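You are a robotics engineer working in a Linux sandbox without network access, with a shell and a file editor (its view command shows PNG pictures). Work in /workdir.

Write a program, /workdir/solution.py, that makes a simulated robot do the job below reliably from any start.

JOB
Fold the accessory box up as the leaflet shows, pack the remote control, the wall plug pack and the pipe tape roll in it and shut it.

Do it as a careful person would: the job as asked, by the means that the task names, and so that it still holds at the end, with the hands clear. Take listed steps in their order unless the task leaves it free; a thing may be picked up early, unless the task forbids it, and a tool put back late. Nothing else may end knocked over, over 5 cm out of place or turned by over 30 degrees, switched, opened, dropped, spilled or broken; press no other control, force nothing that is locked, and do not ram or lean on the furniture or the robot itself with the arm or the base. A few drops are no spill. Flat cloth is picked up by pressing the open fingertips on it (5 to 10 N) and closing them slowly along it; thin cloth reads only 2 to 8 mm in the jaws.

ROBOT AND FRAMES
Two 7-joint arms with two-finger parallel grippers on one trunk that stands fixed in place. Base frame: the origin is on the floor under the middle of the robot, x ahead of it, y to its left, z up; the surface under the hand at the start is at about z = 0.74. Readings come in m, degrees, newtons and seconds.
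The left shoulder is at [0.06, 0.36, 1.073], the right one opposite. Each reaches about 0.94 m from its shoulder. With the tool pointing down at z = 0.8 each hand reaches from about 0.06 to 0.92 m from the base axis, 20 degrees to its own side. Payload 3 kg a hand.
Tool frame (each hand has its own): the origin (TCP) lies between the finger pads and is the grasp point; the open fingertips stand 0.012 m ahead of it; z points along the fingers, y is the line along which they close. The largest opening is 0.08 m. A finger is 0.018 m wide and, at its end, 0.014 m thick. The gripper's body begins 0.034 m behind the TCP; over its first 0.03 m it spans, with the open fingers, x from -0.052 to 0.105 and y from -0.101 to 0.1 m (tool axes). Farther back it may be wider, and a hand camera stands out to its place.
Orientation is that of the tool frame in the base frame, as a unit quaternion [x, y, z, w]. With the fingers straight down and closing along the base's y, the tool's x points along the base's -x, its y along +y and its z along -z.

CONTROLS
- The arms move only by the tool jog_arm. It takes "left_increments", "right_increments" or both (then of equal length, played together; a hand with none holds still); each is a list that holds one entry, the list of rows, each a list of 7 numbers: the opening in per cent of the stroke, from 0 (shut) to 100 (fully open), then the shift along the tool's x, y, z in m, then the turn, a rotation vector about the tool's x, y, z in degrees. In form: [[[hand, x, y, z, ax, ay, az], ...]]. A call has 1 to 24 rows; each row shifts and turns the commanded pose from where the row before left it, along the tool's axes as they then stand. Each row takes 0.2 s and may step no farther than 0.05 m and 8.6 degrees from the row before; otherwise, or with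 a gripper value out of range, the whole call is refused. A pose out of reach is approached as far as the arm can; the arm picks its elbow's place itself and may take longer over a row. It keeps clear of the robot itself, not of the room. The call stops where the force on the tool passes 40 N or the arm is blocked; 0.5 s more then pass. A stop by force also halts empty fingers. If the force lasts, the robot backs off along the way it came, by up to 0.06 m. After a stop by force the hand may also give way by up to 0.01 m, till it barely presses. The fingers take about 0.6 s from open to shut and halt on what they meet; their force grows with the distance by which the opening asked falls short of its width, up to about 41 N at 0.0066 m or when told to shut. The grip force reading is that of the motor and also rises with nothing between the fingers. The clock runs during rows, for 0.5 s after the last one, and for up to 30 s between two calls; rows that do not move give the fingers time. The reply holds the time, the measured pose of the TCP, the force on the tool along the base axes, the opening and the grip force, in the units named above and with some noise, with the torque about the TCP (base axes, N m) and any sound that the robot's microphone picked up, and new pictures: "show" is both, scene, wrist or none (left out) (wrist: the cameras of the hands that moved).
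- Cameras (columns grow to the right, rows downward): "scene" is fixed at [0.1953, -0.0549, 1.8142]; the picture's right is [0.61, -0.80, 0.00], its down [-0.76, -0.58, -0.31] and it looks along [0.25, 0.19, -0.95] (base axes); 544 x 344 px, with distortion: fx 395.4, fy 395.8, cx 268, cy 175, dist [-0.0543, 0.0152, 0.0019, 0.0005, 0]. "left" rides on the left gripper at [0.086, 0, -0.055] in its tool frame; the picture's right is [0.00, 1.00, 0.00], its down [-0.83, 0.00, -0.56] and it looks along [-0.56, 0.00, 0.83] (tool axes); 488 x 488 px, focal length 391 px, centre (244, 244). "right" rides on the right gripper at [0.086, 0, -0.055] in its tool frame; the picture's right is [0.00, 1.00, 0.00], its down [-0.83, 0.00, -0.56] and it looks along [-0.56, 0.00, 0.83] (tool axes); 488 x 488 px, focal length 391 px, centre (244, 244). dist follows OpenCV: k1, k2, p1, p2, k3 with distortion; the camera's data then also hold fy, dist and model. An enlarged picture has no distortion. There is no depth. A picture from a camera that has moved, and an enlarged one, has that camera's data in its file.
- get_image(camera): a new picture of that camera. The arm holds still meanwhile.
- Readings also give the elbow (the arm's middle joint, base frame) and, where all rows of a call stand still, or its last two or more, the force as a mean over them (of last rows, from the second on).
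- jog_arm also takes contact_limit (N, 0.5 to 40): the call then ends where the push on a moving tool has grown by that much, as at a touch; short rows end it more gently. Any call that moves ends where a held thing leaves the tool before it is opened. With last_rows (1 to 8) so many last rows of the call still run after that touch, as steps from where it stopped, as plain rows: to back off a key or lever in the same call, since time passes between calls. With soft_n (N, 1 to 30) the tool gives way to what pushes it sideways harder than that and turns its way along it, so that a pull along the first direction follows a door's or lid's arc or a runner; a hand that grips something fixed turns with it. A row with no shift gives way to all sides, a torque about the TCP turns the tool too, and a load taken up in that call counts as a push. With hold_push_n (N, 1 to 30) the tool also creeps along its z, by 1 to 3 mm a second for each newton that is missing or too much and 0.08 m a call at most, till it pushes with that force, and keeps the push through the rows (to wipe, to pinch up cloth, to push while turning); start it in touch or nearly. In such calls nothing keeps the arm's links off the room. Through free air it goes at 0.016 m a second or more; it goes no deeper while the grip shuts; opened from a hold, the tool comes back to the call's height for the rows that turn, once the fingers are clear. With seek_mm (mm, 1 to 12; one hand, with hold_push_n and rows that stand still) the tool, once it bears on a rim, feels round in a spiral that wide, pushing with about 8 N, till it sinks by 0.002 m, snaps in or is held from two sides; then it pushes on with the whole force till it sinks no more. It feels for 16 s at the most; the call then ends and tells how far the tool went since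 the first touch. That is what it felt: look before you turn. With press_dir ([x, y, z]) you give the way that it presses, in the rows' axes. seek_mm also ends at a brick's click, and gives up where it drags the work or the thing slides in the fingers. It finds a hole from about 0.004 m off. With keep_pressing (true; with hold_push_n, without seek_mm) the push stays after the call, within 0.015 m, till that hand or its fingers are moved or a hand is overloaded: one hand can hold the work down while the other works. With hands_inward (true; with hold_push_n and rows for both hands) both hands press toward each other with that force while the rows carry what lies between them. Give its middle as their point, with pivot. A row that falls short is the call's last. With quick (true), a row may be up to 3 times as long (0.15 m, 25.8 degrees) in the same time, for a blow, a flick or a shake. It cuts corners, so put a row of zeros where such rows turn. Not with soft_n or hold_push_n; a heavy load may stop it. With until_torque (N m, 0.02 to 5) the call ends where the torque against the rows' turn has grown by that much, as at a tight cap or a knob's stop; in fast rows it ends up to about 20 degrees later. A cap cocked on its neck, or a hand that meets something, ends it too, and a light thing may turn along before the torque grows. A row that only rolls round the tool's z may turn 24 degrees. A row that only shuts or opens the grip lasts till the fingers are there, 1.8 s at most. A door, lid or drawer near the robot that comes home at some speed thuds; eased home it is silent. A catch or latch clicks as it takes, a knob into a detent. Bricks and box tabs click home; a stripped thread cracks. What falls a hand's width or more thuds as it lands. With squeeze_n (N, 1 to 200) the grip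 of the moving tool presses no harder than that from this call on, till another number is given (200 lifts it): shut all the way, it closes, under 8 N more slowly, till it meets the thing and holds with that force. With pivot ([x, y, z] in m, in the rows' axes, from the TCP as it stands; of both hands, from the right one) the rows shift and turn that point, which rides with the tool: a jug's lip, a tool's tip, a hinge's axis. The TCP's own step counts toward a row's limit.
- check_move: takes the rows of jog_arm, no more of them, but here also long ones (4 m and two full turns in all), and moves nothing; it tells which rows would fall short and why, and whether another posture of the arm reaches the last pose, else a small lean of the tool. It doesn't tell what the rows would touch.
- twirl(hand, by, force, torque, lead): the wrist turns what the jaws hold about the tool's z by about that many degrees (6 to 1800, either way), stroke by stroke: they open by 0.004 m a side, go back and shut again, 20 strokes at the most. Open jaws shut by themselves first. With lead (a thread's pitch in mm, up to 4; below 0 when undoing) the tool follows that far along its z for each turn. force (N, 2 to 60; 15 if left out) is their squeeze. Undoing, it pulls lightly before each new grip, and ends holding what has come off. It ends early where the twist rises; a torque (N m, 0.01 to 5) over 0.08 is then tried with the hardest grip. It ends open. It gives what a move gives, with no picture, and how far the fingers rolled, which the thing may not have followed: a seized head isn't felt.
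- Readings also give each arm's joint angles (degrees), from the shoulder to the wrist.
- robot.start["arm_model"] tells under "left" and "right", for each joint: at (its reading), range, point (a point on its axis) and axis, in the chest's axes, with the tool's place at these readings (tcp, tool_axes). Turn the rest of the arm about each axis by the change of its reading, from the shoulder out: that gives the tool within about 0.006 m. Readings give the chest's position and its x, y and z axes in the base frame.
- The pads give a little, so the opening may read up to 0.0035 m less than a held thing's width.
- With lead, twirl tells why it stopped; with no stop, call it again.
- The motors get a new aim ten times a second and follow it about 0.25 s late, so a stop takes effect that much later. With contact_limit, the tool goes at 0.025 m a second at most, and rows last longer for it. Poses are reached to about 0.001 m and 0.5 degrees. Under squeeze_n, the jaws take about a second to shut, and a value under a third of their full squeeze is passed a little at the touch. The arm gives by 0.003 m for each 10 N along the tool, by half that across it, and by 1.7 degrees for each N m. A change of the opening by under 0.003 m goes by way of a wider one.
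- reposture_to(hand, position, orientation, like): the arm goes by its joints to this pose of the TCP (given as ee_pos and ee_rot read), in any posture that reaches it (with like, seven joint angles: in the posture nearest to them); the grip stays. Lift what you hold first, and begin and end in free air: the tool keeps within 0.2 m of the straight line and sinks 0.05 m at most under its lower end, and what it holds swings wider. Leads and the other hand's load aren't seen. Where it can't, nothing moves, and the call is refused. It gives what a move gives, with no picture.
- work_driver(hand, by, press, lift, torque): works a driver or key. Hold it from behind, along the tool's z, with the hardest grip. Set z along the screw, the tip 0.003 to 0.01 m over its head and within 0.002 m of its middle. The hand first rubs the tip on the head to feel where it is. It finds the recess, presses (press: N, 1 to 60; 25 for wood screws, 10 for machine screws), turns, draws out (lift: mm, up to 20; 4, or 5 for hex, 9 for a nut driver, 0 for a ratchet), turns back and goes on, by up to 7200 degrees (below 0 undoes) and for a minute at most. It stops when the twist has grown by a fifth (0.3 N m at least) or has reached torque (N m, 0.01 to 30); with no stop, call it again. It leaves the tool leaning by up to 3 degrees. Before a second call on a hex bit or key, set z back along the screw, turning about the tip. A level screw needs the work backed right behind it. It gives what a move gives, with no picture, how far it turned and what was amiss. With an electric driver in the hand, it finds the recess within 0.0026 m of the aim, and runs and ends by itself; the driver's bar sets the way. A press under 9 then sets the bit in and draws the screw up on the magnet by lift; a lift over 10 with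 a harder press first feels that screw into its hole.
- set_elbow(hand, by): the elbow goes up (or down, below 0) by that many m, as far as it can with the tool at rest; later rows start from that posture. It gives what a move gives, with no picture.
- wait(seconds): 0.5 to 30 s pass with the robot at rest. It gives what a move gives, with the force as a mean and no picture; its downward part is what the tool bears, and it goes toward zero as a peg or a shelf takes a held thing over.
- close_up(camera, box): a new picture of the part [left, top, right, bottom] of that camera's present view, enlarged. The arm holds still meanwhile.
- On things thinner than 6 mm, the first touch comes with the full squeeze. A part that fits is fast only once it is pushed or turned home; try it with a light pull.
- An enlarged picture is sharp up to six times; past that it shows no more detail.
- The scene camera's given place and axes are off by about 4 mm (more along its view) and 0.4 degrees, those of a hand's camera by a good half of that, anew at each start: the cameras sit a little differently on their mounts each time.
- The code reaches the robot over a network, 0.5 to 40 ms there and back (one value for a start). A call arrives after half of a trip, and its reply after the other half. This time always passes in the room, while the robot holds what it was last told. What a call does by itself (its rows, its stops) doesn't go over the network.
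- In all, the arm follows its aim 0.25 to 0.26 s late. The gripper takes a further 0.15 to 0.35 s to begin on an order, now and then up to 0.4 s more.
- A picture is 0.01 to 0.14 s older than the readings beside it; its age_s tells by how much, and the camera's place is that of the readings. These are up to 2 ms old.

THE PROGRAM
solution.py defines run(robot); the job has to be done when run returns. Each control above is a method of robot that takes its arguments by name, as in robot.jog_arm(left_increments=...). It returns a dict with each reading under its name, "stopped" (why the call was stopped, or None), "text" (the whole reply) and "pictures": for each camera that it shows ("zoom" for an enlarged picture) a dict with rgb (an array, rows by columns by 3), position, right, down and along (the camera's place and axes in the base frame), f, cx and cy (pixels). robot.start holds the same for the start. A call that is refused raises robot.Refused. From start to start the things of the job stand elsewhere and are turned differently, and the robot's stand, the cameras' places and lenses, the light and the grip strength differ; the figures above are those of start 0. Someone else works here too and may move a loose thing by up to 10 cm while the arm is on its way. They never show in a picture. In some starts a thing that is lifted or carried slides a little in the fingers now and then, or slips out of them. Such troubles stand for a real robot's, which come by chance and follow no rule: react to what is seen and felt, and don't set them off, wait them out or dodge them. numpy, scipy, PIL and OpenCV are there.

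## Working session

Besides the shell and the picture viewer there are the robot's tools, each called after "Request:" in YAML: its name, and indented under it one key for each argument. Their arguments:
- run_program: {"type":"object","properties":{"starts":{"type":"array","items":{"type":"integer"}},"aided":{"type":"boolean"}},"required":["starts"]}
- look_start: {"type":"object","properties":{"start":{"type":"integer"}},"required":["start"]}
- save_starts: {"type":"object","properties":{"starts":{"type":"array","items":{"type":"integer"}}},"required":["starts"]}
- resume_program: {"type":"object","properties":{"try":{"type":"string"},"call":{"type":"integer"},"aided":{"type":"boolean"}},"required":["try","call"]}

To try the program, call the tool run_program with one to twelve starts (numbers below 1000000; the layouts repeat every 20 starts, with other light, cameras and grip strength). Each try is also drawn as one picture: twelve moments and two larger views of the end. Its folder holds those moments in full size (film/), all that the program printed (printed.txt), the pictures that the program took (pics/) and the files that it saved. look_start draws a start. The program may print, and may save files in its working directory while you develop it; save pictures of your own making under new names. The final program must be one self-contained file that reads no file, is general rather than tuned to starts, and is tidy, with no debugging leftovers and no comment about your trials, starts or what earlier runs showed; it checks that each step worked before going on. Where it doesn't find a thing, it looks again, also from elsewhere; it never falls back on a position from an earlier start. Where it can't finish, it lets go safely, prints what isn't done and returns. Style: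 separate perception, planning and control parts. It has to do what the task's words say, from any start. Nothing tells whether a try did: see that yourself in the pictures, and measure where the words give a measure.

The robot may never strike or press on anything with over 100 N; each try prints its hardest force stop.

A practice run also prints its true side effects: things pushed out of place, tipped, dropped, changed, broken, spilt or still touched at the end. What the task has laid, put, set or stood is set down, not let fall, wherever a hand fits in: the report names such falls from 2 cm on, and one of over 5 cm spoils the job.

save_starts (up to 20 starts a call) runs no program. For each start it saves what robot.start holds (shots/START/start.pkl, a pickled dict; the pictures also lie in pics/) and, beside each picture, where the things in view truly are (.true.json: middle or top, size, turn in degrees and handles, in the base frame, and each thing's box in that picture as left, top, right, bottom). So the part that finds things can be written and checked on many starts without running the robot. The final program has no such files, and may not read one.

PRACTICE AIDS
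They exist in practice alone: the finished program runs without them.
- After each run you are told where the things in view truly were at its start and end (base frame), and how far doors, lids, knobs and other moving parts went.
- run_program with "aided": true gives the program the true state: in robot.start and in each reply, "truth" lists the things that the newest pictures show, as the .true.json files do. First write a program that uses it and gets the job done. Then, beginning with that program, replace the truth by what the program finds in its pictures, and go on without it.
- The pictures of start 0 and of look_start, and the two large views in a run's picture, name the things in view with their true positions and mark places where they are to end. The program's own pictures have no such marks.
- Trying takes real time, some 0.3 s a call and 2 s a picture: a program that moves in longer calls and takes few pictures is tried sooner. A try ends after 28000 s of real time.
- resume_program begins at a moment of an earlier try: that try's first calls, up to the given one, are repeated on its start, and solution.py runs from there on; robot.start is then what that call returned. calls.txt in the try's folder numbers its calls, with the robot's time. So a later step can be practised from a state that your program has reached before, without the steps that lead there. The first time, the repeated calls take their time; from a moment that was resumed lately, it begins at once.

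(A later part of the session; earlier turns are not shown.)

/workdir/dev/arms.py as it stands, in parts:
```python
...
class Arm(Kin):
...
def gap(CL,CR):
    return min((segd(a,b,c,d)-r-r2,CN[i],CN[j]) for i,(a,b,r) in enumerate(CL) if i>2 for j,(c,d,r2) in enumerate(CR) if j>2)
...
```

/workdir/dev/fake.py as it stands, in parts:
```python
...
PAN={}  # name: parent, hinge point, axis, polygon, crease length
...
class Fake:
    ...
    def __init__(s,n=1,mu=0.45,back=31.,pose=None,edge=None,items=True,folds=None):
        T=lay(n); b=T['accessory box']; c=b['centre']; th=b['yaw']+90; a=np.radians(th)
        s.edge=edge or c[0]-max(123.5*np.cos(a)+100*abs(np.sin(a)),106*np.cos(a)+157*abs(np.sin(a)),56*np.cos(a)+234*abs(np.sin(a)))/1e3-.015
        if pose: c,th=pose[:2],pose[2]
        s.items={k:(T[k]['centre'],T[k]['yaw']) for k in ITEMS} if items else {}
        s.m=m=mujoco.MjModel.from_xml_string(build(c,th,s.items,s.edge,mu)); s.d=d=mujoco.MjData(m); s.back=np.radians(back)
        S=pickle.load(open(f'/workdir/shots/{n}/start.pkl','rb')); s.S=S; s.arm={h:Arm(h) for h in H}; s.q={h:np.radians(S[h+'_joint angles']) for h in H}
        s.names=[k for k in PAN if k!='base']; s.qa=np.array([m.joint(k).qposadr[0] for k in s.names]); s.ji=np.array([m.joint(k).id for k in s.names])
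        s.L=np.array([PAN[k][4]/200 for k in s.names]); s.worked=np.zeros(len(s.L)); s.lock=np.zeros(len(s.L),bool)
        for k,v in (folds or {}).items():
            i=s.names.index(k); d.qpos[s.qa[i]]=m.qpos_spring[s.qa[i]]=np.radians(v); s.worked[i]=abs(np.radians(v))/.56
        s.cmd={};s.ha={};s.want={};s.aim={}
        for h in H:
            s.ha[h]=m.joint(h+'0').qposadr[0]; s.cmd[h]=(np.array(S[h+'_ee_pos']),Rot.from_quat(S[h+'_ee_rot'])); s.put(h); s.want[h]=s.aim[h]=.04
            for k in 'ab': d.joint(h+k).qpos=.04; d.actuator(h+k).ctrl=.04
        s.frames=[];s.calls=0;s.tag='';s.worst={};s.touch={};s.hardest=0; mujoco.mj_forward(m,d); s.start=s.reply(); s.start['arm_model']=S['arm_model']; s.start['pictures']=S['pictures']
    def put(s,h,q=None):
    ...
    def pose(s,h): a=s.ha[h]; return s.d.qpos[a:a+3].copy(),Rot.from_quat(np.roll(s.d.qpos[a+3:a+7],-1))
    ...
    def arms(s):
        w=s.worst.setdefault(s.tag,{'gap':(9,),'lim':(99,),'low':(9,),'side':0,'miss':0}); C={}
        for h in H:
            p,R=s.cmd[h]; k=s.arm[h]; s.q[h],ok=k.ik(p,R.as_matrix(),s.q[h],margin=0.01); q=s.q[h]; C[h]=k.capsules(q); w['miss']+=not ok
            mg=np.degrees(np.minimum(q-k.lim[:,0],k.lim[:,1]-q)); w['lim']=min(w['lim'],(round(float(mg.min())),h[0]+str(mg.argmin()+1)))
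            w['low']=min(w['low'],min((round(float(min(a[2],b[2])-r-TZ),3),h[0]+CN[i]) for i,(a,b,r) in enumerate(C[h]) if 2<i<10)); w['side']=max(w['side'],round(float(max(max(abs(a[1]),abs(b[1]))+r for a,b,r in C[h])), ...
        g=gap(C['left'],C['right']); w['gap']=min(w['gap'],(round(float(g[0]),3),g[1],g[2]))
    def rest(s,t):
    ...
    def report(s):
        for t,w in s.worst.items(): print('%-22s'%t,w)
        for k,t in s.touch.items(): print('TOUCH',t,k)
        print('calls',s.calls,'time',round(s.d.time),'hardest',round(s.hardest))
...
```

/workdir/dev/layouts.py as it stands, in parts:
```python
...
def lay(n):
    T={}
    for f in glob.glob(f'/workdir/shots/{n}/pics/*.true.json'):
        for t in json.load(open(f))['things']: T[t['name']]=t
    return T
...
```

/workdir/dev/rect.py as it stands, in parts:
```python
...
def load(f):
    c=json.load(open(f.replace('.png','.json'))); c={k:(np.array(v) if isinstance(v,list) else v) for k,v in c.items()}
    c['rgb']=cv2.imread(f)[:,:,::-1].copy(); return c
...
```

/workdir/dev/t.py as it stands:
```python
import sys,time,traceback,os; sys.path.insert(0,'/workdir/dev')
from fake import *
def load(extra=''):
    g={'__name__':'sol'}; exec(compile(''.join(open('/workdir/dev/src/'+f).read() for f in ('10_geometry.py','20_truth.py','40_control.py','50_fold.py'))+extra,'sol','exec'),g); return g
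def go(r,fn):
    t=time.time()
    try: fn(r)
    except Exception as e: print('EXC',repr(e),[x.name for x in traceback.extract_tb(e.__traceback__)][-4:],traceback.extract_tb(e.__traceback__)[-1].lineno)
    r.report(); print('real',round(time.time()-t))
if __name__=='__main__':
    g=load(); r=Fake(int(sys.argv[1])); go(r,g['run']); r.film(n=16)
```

View /workdir/pics/m1.png

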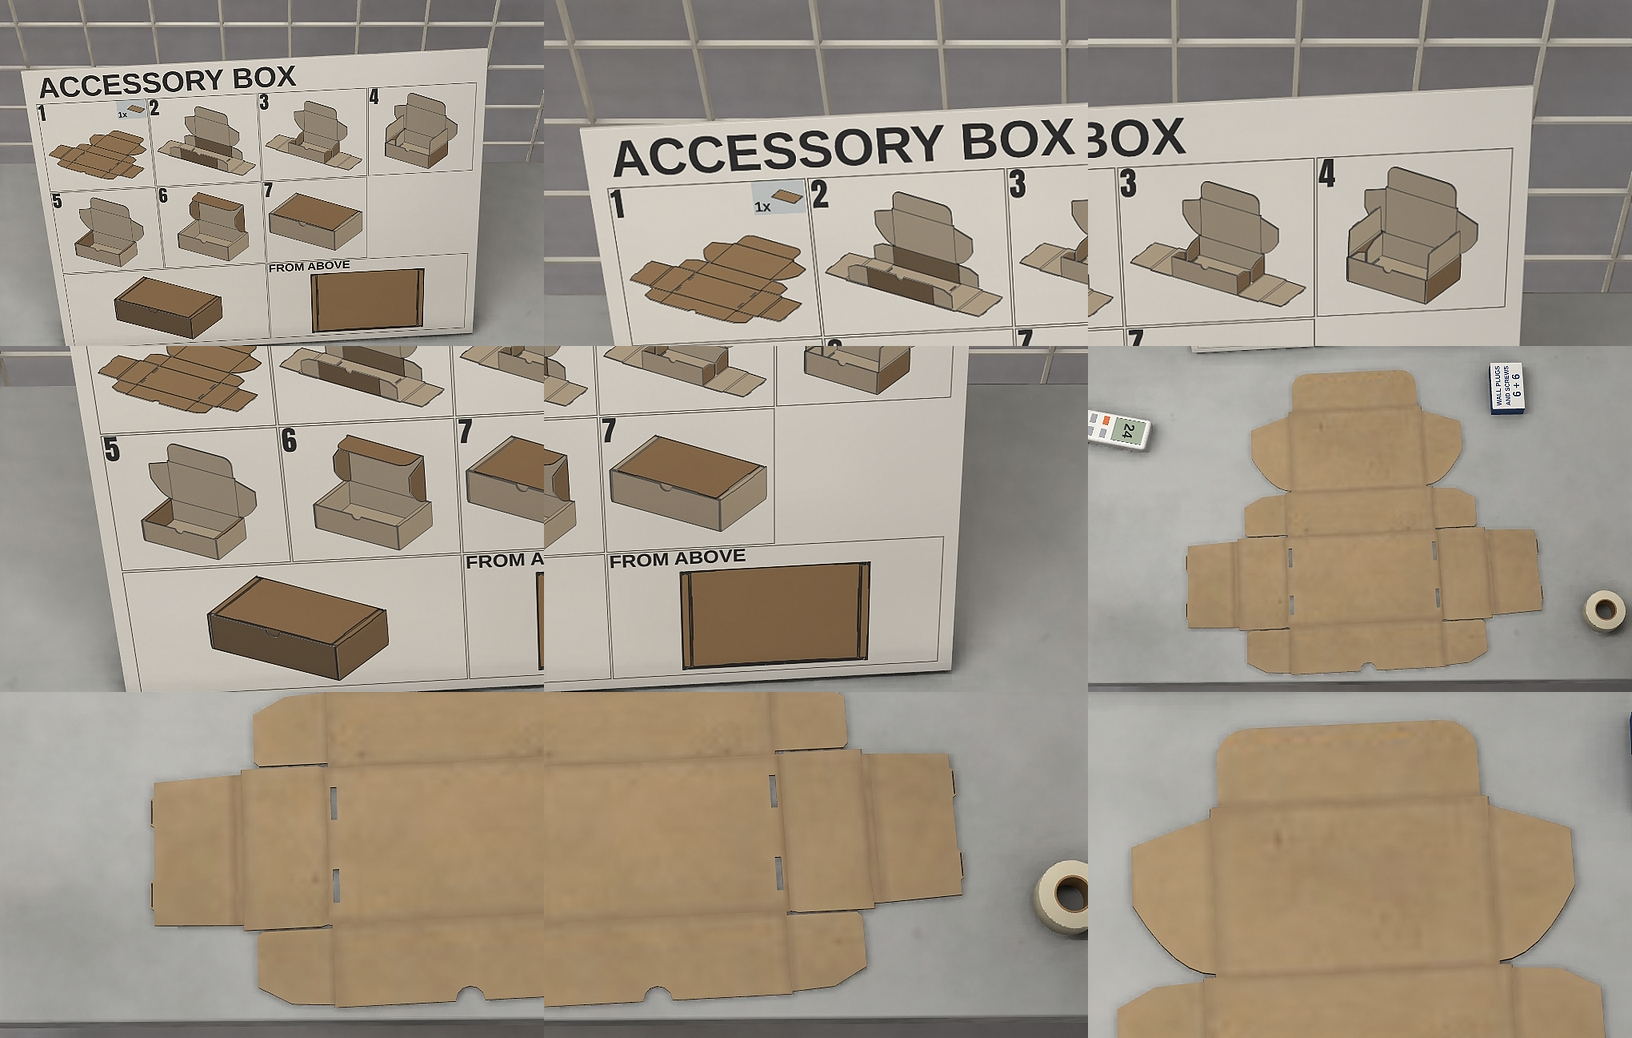

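View /workdir/pics/rect.png

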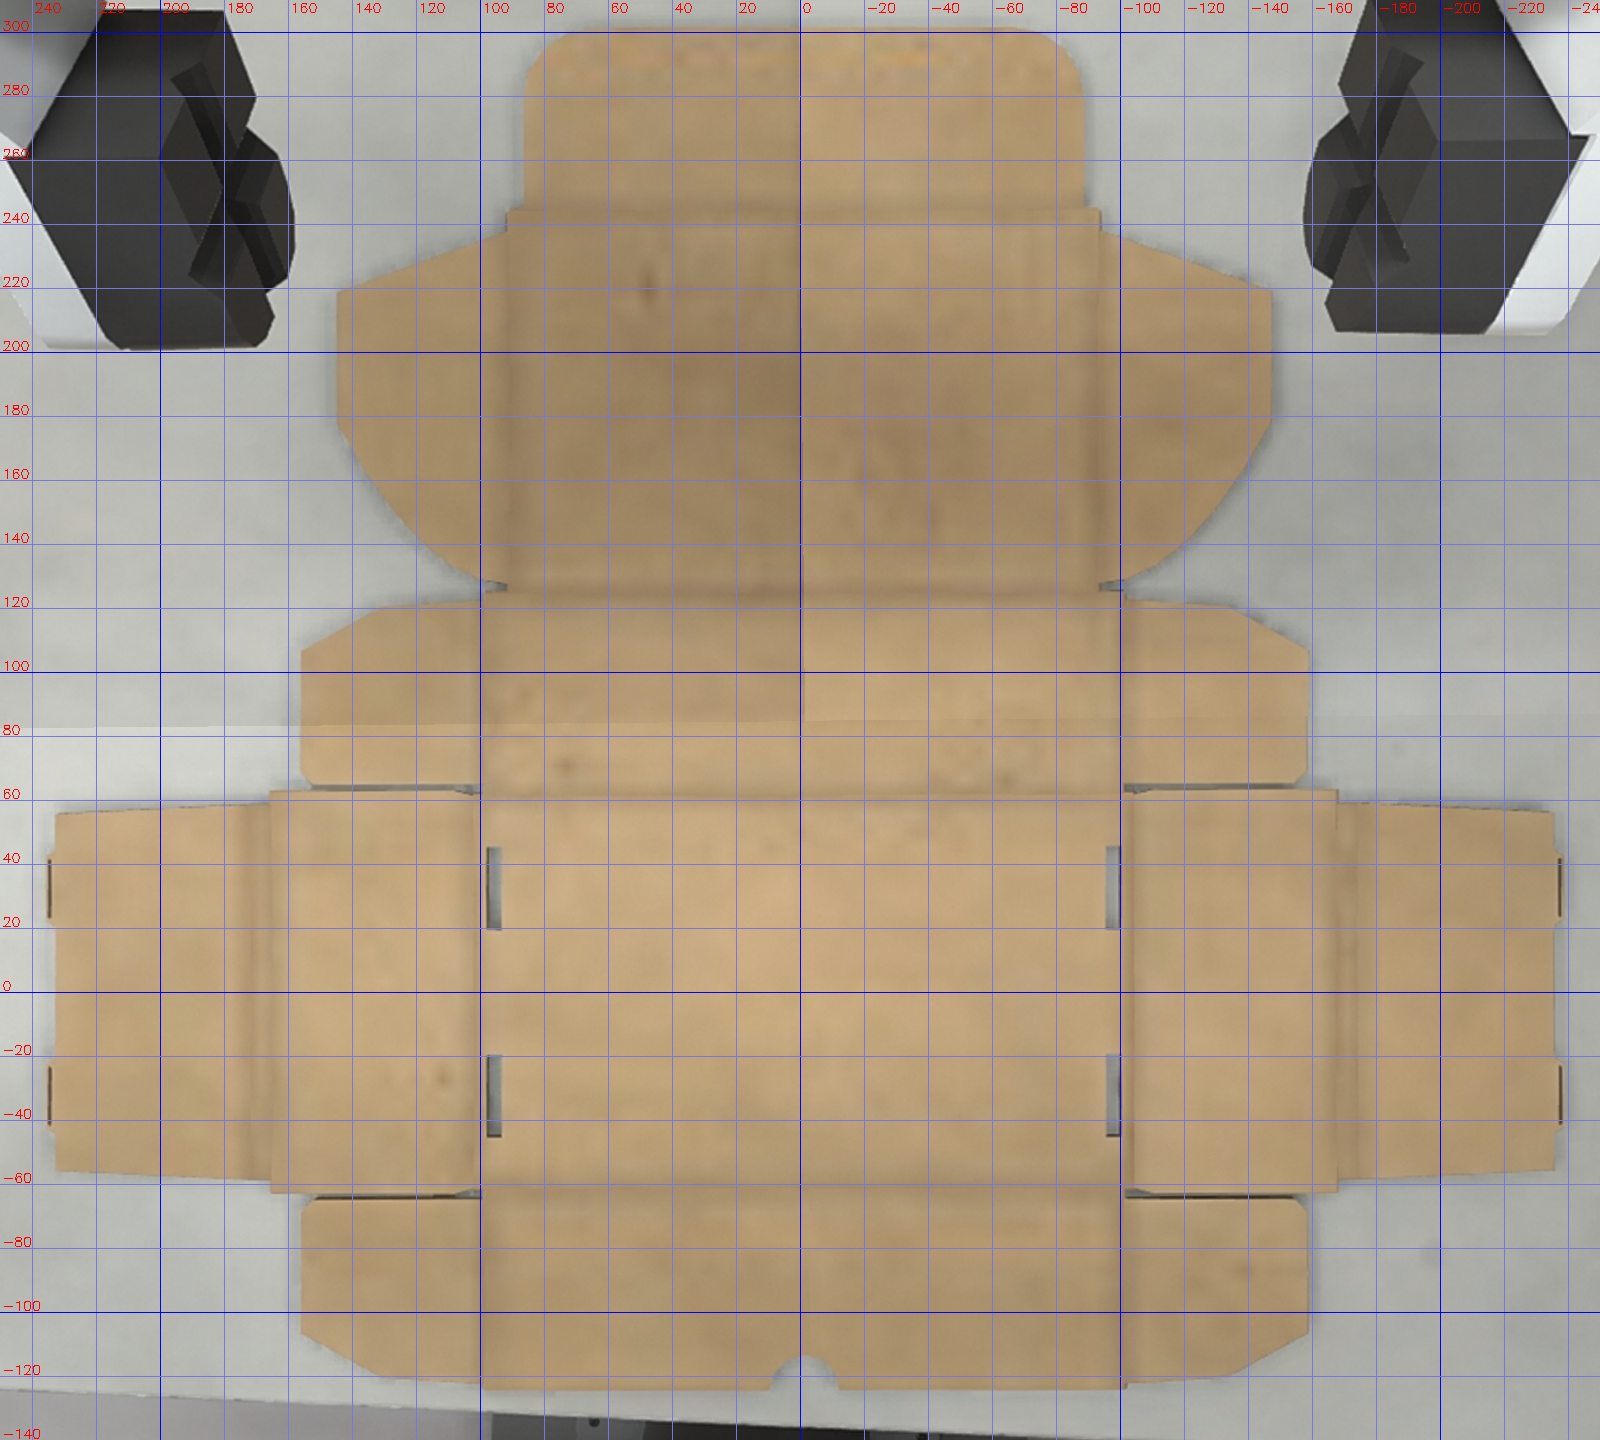

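View /workdir/start0/pics/000_scene.png

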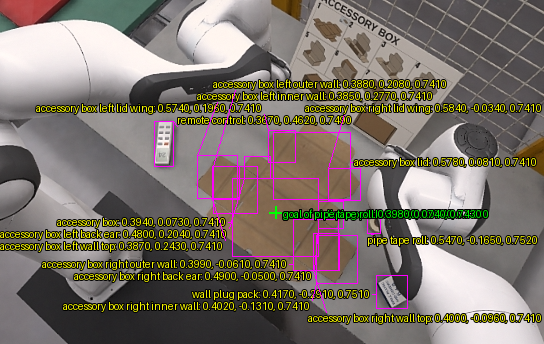

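```bash
cd /workdir/dev; cat arms.py kin.py layouts.py last.sh mont.py rect.py; ls ../runs; python3 -c "
import json
print(json.dumps(json.load(open('../shots/1/pics/000_scene.true.json')))[:5000])"
```

```text
import numpy as np
from kin import Kin,rod
from scipy.spatial.transform import Rotation as Rot
# capsules in the zero posture of the right arm: (joint index, a, b, r)
CAPS=[(0,(0.06,-.36,.80),(0.06,-.36,1.02),.065),(1,(0.06,-.42,1.073),(0.06,-.30,1.073),.065),(2,(0.06,-.36,1.15),(0.075,-.36,1.32),.06),
 (3,(0.142,-.42,1.389),(0.142,-.30,1.389),.06),(4,(0.07,-.36,1.46),(0.06,-.36,1.56),.06),(4,(0.06,-.29,1.57),(0.06,-.27,1.74),.036),
 (4,(0.06,-.30,1.773),(0.06,-.275,1.773),.05),(5,(0.06,-.37,1.773),(0.06,-.32,1.773),.05),(5,(0.05,-.36,1.773),(-.028,-.36,1.76),.047),
 (6,(-.028,-.36,1.735),(-.028,-.36,1.86),.046),(6,(-.028,-.435,1.912),(-.028,-.285,1.912),.032)]
CN=['l1','l2','l3','elbow','l5a','l5b','bulge','l6','l6b','l7','hand']
class Arm(Kin):
    def __init__(s,hand):
        super().__init__(hand); T0=s.fk(np.zeros(7))[4]; m=np.array([1,1 if hand=='right' else -1,1]); s.caps=[]
        for j,a,b,r in CAPS:
            R,t=T0[j]; s.caps.append((j,R.T@(m*a-t),R.T@(m*b-t),r))
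    def capsules(s,q):
        T=s.fk(q)[4]; return [(T[j][0]@a+T[j][1],T[j][0]@b+T[j][1],r) for j,a,b,r in s.caps]
def segd(p1,q1,p2,q2):
    d1=q1-p1;d2=q2-p2;r=p1-p2;a=d1@d1;e=d2@d2;f=d2@r;c=d1@r;b=d1@d2;den=a*e-b*b
    s=min(1,max(0,(b*f-c*e)/den)) if den>1e-12 else 0; t=(b*s+f)/e
    if t<0:t=0;s=min(1,max(0,-c/a))
    elif t>1:t=1;s=min(1,max(0,(b-c)/a))
    d=p1+d1*s-p2-d2*t; return (d@d)**.5
def gap(CL,CR):
    return min((segd(a,b,c,d)-r-r2,CN[i],CN[j]) for i,(a,b,r) in enumerate(CL) if i>2 for j,(c,d,r2) in enumerate(CR) if j>2)
def slide(k,q,p,R,n=20):
    p0,R0=k.fk(q)[:2]; rv=Rot.from_matrix(R@R0.T).as_rotvec()
    for i in range(1,n+1): q,ok=k.ik(p0+(p-p0)*i/n,Rot.from_rotvec(rv*i/n).as_matrix()@R0,q)
    return q,ok
if __name__=='__main__':
    import pickle
    from lib0 import *
    S=pickle.load(open('/workdir/shots/1/start.pkl','rb')); L,Rr=Arm('left'),Arm('right')
    class B: c=A(0.458,-0.0152,0.74); B=rz(2.55)
    def Wp(u,v,w,R): return W(B,u,v,w,R)[:2]
    for RL,pts in ((DOWN,[(-95,-45,3,DOWN),(-73,-70,3,DOWN),(-30,-100,3,DOWN),(-16,-130,3,DOWN),(-45,-45,3,ry(-20)@DOWN)]),(ry(25)@DOWN,[(-100,-45,35,DOWN)])):
        ql,_=slide(L,np.radians(S['left_joint angles']),*Wp(35,-10,3,RL)); print(np.degrees(ql).round(1))
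        for u,v,w,R in pts:
            q,_=slide(Rr,np.radians(S['right_joint angles']),*Wp(-138,-45,100,DOWN)); q,_=slide(Rr,q,*Wp(u,v,w,R))
            print(u,v,np.degrees(q).round(1),gap(L.capsules(ql),Rr.capsules(q)))
import numpy as np, pickle
from scipy.spatial.transform import Rotation as Rot
S0=pickle.load(open('/workdir/shots/0/start.pkl','rb'))
def rod(a,t):
    K=np.array([[0,-a[2],a[1]],[a[2],0,-a[0]],[-a[1],a[0],0]]); return np.eye(3)+np.sin(t)*K+(1-np.cos(t))*K@K
class Kin:
    def __init__(s,hand,start=S0):
        m=start['arm_model'][hand]; o=np.array([0,0,1.073])
        s.at=np.radians(m['at']); s.lim=np.radians(m['range']); s.pt=np.array(m['point'])+o; s.ax=np.array(m['axis']); s.ax/=np.linalg.norm(s.ax,axis=1)[:,None]
        s.tcp=np.array(m['tcp'])+o; s.R0=Rot.from_matrix(np.array(m['tool_axes']).T).as_matrix()
    def fk(s,q):
        R=np.eye(3); t=np.zeros(3); P=[];Z=[];T=[]
        for i in range(7):
            P.append(R@s.pt[i]+t); Z.append(R@s.ax[i])
            Ri=rod(s.ax[i],q[i]-s.at[i]); t=t+R@(s.pt[i]-Ri@s.pt[i]); R=R@Ri; T.append((R,t))
        return R@s.tcp+t,R@s.R0,np.array(P),np.array(Z),T
    def ik(s,p,R,q0,margin=np.radians(3),n=60,pull=0.0):
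        q=np.array(q0,float); lo,hi=s.lim[:,0]+margin,s.lim[:,1]-margin
        for it in range(n):
            pp,RR,P,Z,_=s.fk(q); e=np.r_[p-pp,0.3*Rot.from_matrix(R@RR.T).as_rotvec()]
            if np.linalg.norm(e)<2e-4: return q,True
            J=np.vstack([np.cross(Z,pp-P).T,0.3*Z.T]); free=np.ones(7,bool)
            for k in range(3):
                Jf=J*free; dq=Jf.T@np.linalg.solve(Jf@Jf.T+1e-4*np.eye(6),e)
                bad=((q<=lo)&(dq<0))|((q>=hi)&(dq>0))
                if not bad.any(): break
                free&=~bad
            dq*=min(1,0.3/max(1e-9,abs(dq).max())); q=np.clip(q+dq,lo,hi)
        return q,False
if __name__=='__main__':
    np.set_printoptions(precision=3,suppress=True,linewidth=200)
    k=Kin('right')
    for q in ([30.9,21.6,6.9,154.7,-32.4,4.5,67.0],[20.4,72.4,11.8,28.2,2.0,111.3,24.4],[0,0,0,0,0,0,0]):
        p,R,P,Z,_=k.fk(np.radians(q)); print(p); 
    print(P,Z,R)
    k=Kin('left'); p,R,P,Z,_=k.fk(np.zeros(7)); print(p,P,Z,R)
import json,glob,numpy as np,cv2
def lay(n):
    T={}
    for f in glob.glob(f'/workdir/shots/{n}/pics/*.true.json'):
        for t in json.load(open(f))['things']: T[t['name']]=t
    return T
if __name__=='__main__':
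    for n in range(20):
        T=lay(n); b=T['accessory box']; th=b['yaw']+90; c=np.array(b['centre'][:2]); a=np.radians(th); B=np.array([[np.cos(a),-np.sin(a)],[np.sin(a),np.cos(a)]])
        s=f'{n:2d} c {c[0]:.3f} {c[1]:6.3f} th {th:5.0f} '
        for k in ('remote control','wall plug pack','pipe tape roll'):
            if k in T:
                p=np.array(T[k]['centre'][:2]); q=B.T@(p-c)*1e3; s+=f'| {k[:4]} {p[0]:.2f} {p[1]:5.2f} uv {q[0]:4.0f} {q[1]:4.0f} y{T[k]["yaw"]:4.0f} '
            else: s+='| ? '
        print(s)
#!/bin/bash
cd /workdir; date; d=$(ls -d runs/* | tail -1); echo $d; cut -c1-${W:-260} $d/printed.txt | tail -${N:-80}; python3 dev/mont.py -c ${C:-4} -s ${S:-0.75} $(ls $d/pics/*.png | grep -v /000_ | tail -${K:-11}) $(ls $d/film/*.png | tail -1)
import sys,glob
from PIL import Image,ImageDraw
def mont(fs,out,cols=3,scale=1.0):
    ims=[Image.open(f).convert('RGB') for f in fs]
    if scale!=1: ims=[i.resize((int(i.width*scale),int(i.height*scale)),Image.LANCZOS) for i in ims]
    w=max(i.width for i in ims);h=max(i.height for i in ims)
    W=Image.new('RGB',(w*min(cols,len(ims)),h*((len(ims)+cols-1)//cols)))
    for k,(i,f) in enumerate(zip(ims,fs)):
        ImageDraw.Draw(i).text((3,3),f.split('/')[-1],fill=(255,0,0))
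        W.paste(i,((k%cols)*w,(k//cols)*h))
    W.save(out)
if __name__=='__main__':
    a=sys.argv[1:]; cols=3; scale=1.0
    while a[0].startswith('-'):
        if a[0]=='-c': cols=int(a[1])
        if a[0]=='-s': scale=float(a[1])
        a=a[2:]
    mont(a,'/workdir/pics/m.png',cols,scale)
import json,cv2,numpy as np
def load(f):
    c=json.load(open(f.replace('.png','.json'))); c={k:(np.array(v) if isinstance(v,list) else v) for k,v in c.items()}
    c['rgb']=cv2.imread(f)[:,:,::-1].copy(); return c
def proj(c,P):
    d=P-c['position']; z=d@c['along']; x=d@c['right']/z; y=d@c['down']/z
    if 'dist' in c:
        k1,k2,p1,p2,k3=c['dist']; r2=x*x+y*y; g=1+k1*r2+k2*r2*r2+k3*r2**3
        x,y=x*g+2*p1*x*y+p2*(r2+2*x*x),y*g+p1*(r2+2*y*y)+2*p2*x*y
    return np.stack([c['f']*x+c['cx'],c.get('fy',c['f'])*y+c['cy']],-1)
002_start1
003_start1
004_start1
005_start1
006_start1
007_start1
008_start1
009_start1
010_start1
011_start1
012_start1
013_start1
014_start1
015_start1
016_start1
017_start1
018_start1
019_start1
020_start1
021_start1
022_start1
023_start1
024_start1
025_start1
026_start1
027_start1
028_start1
{"time_s": 0.0, "things": [{"name": "accessory box", "centre": [0.458, -0.015, 0.741], "size": [0.206, 0.123, 0.003], "yaw": -87.0, "tilt": 0, "foot_top_z": [0.74, 0.743], "box": [232, 174, 297, 214]}, {"name": "remote control", "centre": [0.672, 0.346, 0.749], "size": [0.044, 0.135, 0.018], "yaw": 169.0, "tilt": 0, "foot_top_z": [0.74, 0.758], "box": [137, 124, 174, 141]}, {"name": "accessory box inside", "top": [0.462, -0.015, 0.743], "size": [0.162, 0.096], "yaw": -87.0}, {"name": "wall plug pack", "centre": [0.729, -0.217, 0.751], "size": [0.07, 0.045, 0.022], "yaw": 1.0, "tilt": 0, "foot_top_z": [0.74, 0.762], "box": [314, 107, 329, 128]}, {"name": "pipe tape roll",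 "centre": [0.408, -0.331, 0.752], "size": [0.052, 0.049, 0.025], "yaw": 105.0, "tilt": 0, "foot_top_z": [0.74, 0.765], "box": [353, 200, 367, 216]}, {"name": "accessory box left lid wing", "centre": [0.638, 0.108, 0.741], "handles": [[0.65, 0.132, 0.741]], "moves": "turns", "axis": [1.0, 0.04, 0.0], "pivot": [0.637, 0.085, 0.741], "now": 0.0, "shut_open": [90.0, 0.0], "box": [218, 129, 235, 159]}, {"name": "accessory box left back ear", "centre": [0.544, 0.116, 0.741], "handles": [[0.539, 0.138, 0.741]], "moves": "turns", "axis": [1.0, 0.04, 0.0], "pivot": [0.548, 0.089, 0.741], "now": 0.0, "shut_open": [90.0, 0.0], "box": [216, 160, 233, 178]}, {"name": "accessory box left inner wall", "centre": [0.449, 0.189, 0.741], "handles": [[0.448, 0.212, 0.741]], "moves": "turns", "axis": [1.0, 0.04, 0.0], "pivot": [0.451, 0.158, 0.741], "now": 0.0, "shut_open": [90.0, 0.0], "box": [192, 179, 212, 215]}, {"name": "accessory box left wall top", "centre": [0.451, 0.155, 0.741], "moves": "turns", "axis": [1.0, 0.04, 0.0], "pivot": [0.451, 0.151, 0.741], "now": 0.0, "shut_open": [90.0, 0.0], "box": [211, 179, 213, 214]}, {"name": "accessory box left outer wall", "centre": [0.452, 0.12, 0.741], "moves": "turns", "axis": [1.0, 0.04, 0.0], "pivot": [0.454, 0.088, 0.741], "now": 0.0, "shut_open": [90.0, 0.0], "box": [212, 177, 233, 215]}, {"name": "accessory box right inner wall", "centre": [0.467, -0.219, 0.741], "handles": [[0.468, -0.242, 0.741]], "moves": "turns", "axis": [-1.0, -0.04, 0.0], "pivot": [0.466, -0.188, 0.741], "now": 0.0, "shut_open": [90.0, 0.0], "box": [315, 174, 337, 209]}, {"name": "accessory box lid", "centre": [0.643, -0.007, 0.741], "moves": "turns", "axis": [0.04, -1.0, 0.0], "pivot": [0.583, -0.01, 0.741], "now": -0.0, "shut_open": [90.0, 0.0], "box": [233, 124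, 290, 159]}, {"name": "accessory box right wall top", "centre": [0.466, -0.185, 0.741], "moves": "turns", "axis": [-1.0, -0.04, 0.0], "pivot": [0.466, -0.181, 0.741], "now": 0.0, "shut_open": [90.0, 0.0], "box": [313, 174, 318, 209]}, {"name": "accessory box back wall", "centre": [0.551, -0.011, 0.741], "moves": "turns", "axis": [0.04, -1.0, 0.0], "pivot": [0.52, -0.012, 0.741], "now": -0.0, "shut_open": [90.0, 0.0], "box": [233, 156, 293, 178]}, {"name": "accessory box tuck flap", "centre": [0.73, -0.003, 0.741], "handles": [[0.75, -0.002, 0.741]], "moves": "turns", "axis": [0.04, -1.0, 0.0], "pivot": [0.702, -0.004, 0.741], "now": -0.0, "shut_open": [90.0, 0.0], "box": [234, 109, 286, 126]}, {"name": "accessory box right outer wall", "centre": [0.464, -0.15, 0.741], "moves": "turns", "axis": [-1.0, -0.04, 0.0], "pivot": [0.463, -0.118, 0.741], "now": 0.0, "shut_open": [90.0, 0.0], "box": [294, 173, 316, 211]}]}
```

```bash
cd /workdir/dev; python3 - <<'E'
s=open('fake.py').read()
s=s.replace("""        g=gap(C['left'],C['right']);""","""        if not hasattr(s,'hg'):
            s.hg=[s.m.geom(h+' '+k).id for h in H for k in ('body','block','camera','stalk','wrist')]; s.og=[s.m.geom(k).id for k in list(PAN)+['table','leaflet']]
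        for a in s.hg:
            for b in s.og+[x for x in s.hg if x>a+4 and a<s.hg[5]<=x]:
                if s.m.geom_rbound[a]+s.m.geom_rbound[b]+.02<np.linalg.norm(s.d.geom_xpos[a]-s.d.geom_xpos[b]): continue
                x=mujoco.mj_geomDistance(s.m,s.d,a,b,.02,None)
                if x<.0199 and x!=0: k=(s.m.geom(a).name,s.m.geom(b).name); n=s.near.setdefault(s.tag,{}); n[k]=min(n.get(k,(99,)),(round(x*1e3),round(s.d.time,1)))
        g=gap(C['left'],C['right']);""")
s=s.replace("s.frames=[];","s.near={};s.frames=[];")
s=s.replace("""        for t,w in s.worst.items(): print('%-22s'%t,w)""","""        for t,w in s.worst.items():
            print('%-14s'%t,'gap',*w['gap'],'lim',*w['lim'],'low',*w['low'],'side',w['side'],'MISS %d'%w['miss'] if w['miss'] else '','; '.join('%s/%s %d@%.0f'%(*k,*v) for k,v in sorted(s.near.get(t,{}).items(),key=lambda x:x[1])[:4] if v[0]<12))""")
open('fake.py','w').write(s)
E
cat > /tmp/k.py <<'E'
import sys; sys.path.insert(0,'/workdir/dev')
from t import *
g=load(); np.set_printoptions(suppress=True,linewidth=200)
k=Arm('right'); print(np.degrees(k.lim).round().T)
for cx in (.34,.46,.54):
  for th in (-28,0,28):
    B=g['Frame']((cx,0,.74),th); q=np.radians([20,15,10,135,-5,30,-50]); out=[]
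    for a in range(0,143,2):
        lean=max(0,a-90); cu,cw=61.5-123*g['cos'](a),1.5+123*g['sin'](a)
        P=B.pose((cu+26*g['sin'](lean),-60,cw+26*g['cos'](lean)),g['attitude'](-1,spin=90,away=lean))
        q,ok=k.ik(P.position,P.axes,q,margin=.01)
        if a in(0,90,130,142): out.append(str(np.degrees(q).round().astype(int).tolist())+('' if ok else 'X'))
    print(cx,th,*out)
E
python3 /tmp/k.py
```

```text
[[-164.  -99. -164.    6. -164.  -33. -209.]
 [ 164.   99.  164.  174.  164.  179.  119.]]
0.34 -28 [49, 16, 7, 156, -14, 9, 8] [36, -5, 7, 154, 1, 31, -21] [23, 20, -3, 125, 32, 68, -64] [18, 31, -3, 114, 34, 80, -68]
0.34 0 [41, 15, 8, 159, -17, 7, -23] [28, 1, 13, 146, -1, 33, -48] [19, 35, 10, 100, 13, 82, -67] [17, 50, 10, 81, 14, 97, -67]
0.34 28 [33, 15, 10, 158, -20, 8, -56] [23, 7, 20, 138, -4, 35, -72] [26, 50, 17, 75, -4, 96, -75] [34, 81, 11, 22, 0, 128, -77]X
0.46 -28 [38, 22, 6, 143, -9, 15, -9] [27, 9, 6, 136, -2, 36, -28] [9, 36, 7, 99, 23, 77, -57] [5, 49, 8, 84, 25, 91, -59]
0.46 0 [30, 21, 9, 145, -13, 15, -39] [21, 15, 12, 127, -5, 39, -54] [16, 57, 12, 60, 6, 99, -65] [15, 81, 22, 24, 0, 123, -61]X
0.46 28 [22, 23, 12, 142, -16, 16, -70] [18, 21, 17, 119, -9, 42, -77] [32, 76, 4, 24, 0, 118, -84]X [31, 79, 4, 24, 0, 125, -84]X
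0.54 -28 [33, 28, 6, 132, -8, 21, -16] [23, 18, 6, 121, -3, 41, -31] [6, 50, 11, 74, 18, 87, -53] [4, 70, 13, 46, 20, 106, -51]
0.54 0 [25, 27, 9, 133, -11, 21, -46] [19, 25, 11, 112, -6, 44, -57] [15, 73, 16, 32, 0, 112, -64]X [13, 77, 19, 32, 0, 119, -63]X
0.54 28 [18, 29, 12, 129, -15, 23, -76] [17, 31, 15, 103, -10, 48, -81] [30, 78, 1, 21, 0, 119, -87]X [29, 81, 2, 21, 0, 127, -87]X
```

```bash
cd /workdir/dev; python3 layouts.py; cat > /tmp/k.py <<'E'
import sys; sys.path.insert(0,'/workdir/dev')
from t import *
g=load(); np.set_printoptions(suppress=True,linewidth=200)
for n in range(20):
    b=lay(n)['accessory box']; th=b['yaw']+90; out=[]
    for side,h in ((1,'left'),(-1,'right')):
        k=Arm(h); B=g['Frame']((*b['centre'][:2],.74),th); q=np.radians([20,15,10,135,-5,30,-50]); mx=0
        for a in range(0,150,2):
            lean=max(0,a-90); cu,cw=61.5-123*g['cos'](a),1.5+123*g['sin'](a)
            P=B.pose((cu+26*g['sin'](lean),side*70,cw+26*g['cos'](lean)),g['attitude'](side,spin=90,away=lean))
            q,ok=k.ik(P.position,P.axes,q,margin=.01)
            if not ok or np.degrees(q[3])<45: break
            mx=a
        out.append(mx)
    print(n,round(th),out,end=' | ')
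E
python3 /tmp/k.py
```

```text
 0 c 0.394  0.073 th     2 | remo 0.37  0.46 uv  -13  390 y 127 | wall 0.42 -0.29 uv   10 -365 y  64 | pipe 0.55 -0.17 uv  145 -243 y 112 
 1 c 0.458 -0.015 th     3 | remo 0.67  0.35 uv  233  349 y 169 | wall 0.73 -0.22 uv  260 -216 y   1 | pipe 0.41 -0.33 uv  -66 -313 y 105 
 2 c 0.386  0.000 th    28 | remo 0.53  0.35 uv  292  243 y -32 | wall 0.49 -0.41 uv -100 -411 y -62 | pipe 0.60 -0.21 uv   92 -290 y-113 
 3 c 0.470  0.021 th     0 | remo 0.48  0.39 uv   10  370 y -99 | wall 0.73 -0.28 uv  256 -303 y-122 | pipe 0.50 -0.32 uv   33 -342 y  91 
 4 c 0.356  0.072 th    -3 | remo 0.49  0.43 uv  116  370 y   2 | wall 0.41 -0.25 uv   70 -316 y  77 | pipe 0.53 -0.16 uv  190 -222 y-155 
 5 c 0.447 -0.026 th    -1 | remo 0.37  0.35 uv  -87  378 y -74 | wall 0.59 -0.26 uv  144 -236 y 143 | pipe 0.49 -0.34 uv   46 -311 y  22 
 6 c 0.413 -0.012 th     8 | remo 0.50  0.35 uv  134  346 y  45 | wall 0.57 -0.33 uv  108 -336 y-175 | pipe 0.40 -0.37 uv  -66 -355 y-145 
 7 c 0.379 -0.050 th    25 | remo 0.60  0.31 uv  357  235 y -34 | wall 0.37 -0.40 uv -154 -313 y  35 | pipe 0.33 -0.28 uv -142 -192 y-143 
 8 c 0.419 -0.009 th    13 | remo 0.56  0.23 uv  188  206 y  84 | wall 0.33 -0.37 uv -170 -334 y  11 | pipe 0.53 -0.33 uv   32 -334 y -32 
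 9 c 0.358 -0.009 th    17 | remo 0.55  0.30 uv  277  236 y 169 | wall 0.41 -0.31 uv  -43 -305 y  60 | pipe 0.42 -0.43 uv  -62 -422 y 103 
10 c 0.432 -0.058 th    10 | remo 0.55  0.32 uv  183  354 y -83 | wall 0.63 -0.33 uv  152 -304 y -69 | pipe 0.49 -0.39 uv   -4 -332 y 104 
11 c 0.539  0.000 th   -19 | remo 0.59  0.27 uv  -35  274 y  70 | wall 0.43 -0.30 uv   -5 -316 y -86 | pipe 0.75 -0.24 uv  282 -160 y  87 
12 c 0.340  0.083 th    22 | remo 0.41  0.48 uv  212  343 y  -4 | wall 0.53 -0.22 uv   64 -351 y 147 | pipe 0.44 -0.41 uv  -94 -498 y-169 
13 c 0.491 -0.050 th   -16 | remo 0.49  0.40 uv -127  428 y  20 | wall 0.73 -0.30 uv  294 -172 y 158 | pipe 0.55 -0.34 uv  137 -267 y  45 
14 c 0.451 -0.011 th     1 | remo 0.66  0.21 uv  215  217 y -15 | wall 0.47 -0.37 uv   17 -357 y 123 | pipe 0.60 -0.33 uv  141 -318 y  29 
15 c 0.419 -0.085 th     8 | remo 0.45  0.40 uv  100  475 y 161 | wall 0.52 -0.47 uv   43 -394 y -43 | pipe 0.59 -0.32 uv  138 -253 y -72 
16 c 0.367 -0.085 th   -29 | remo 0.59  0.20 uv   58  352 y  72 | wall 0.57 -0.40 uv  330 -178 y-106 | pipe 0.32 -0.39 uv  106 -284 y 163 
17 c 0.430 -0.092 th    16 | remo 0.34  0.29 uv   19  393 y 178 | wall 0.36 -0.44 uv -161 -314 y  10 | pipe 0.41 -0.34 uv  -86 -233 y  91 
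18 c 0.469 -0.015 th    -8 | remo 0.50  0.34 uv  -22  360 y 107 | wall 0.57 -0.29 uv  140 -259 y -22 | pipe 0.72 -0.22 uv  279 -172 y-123 
19 c 0.360 -0.066 th    28 | remo 0.48  0.38 uv  317  341 y  45 | wall 0.35 -0.38 uv -159 -274 y 142 | pipe 0.68 -0.31 uv  168 -367 y  24 
0 2 [148, 138] | 1 3 [136, 134] | 2 28 [148, 132] | 3 0 [134, 130] | 4 -3 [148, 148] | 5 -1 [134, 138] | 6 8 [148, 138] | 7 25 [148, 138] | 8 13 [148, 134] | 9 17 [148, 142] | 10 10 [144, 136] | 11 -19 [114, 134] | 12 22 [148, 132] | 13 -16 [116, 142] | 14 1 [136, 136] | 15 8 [142, 142] | 16 -29 [126, 148] | 17 16 [148, 138] | 18 -8 [126, 138] | 19 28 [148, 142] | 
```

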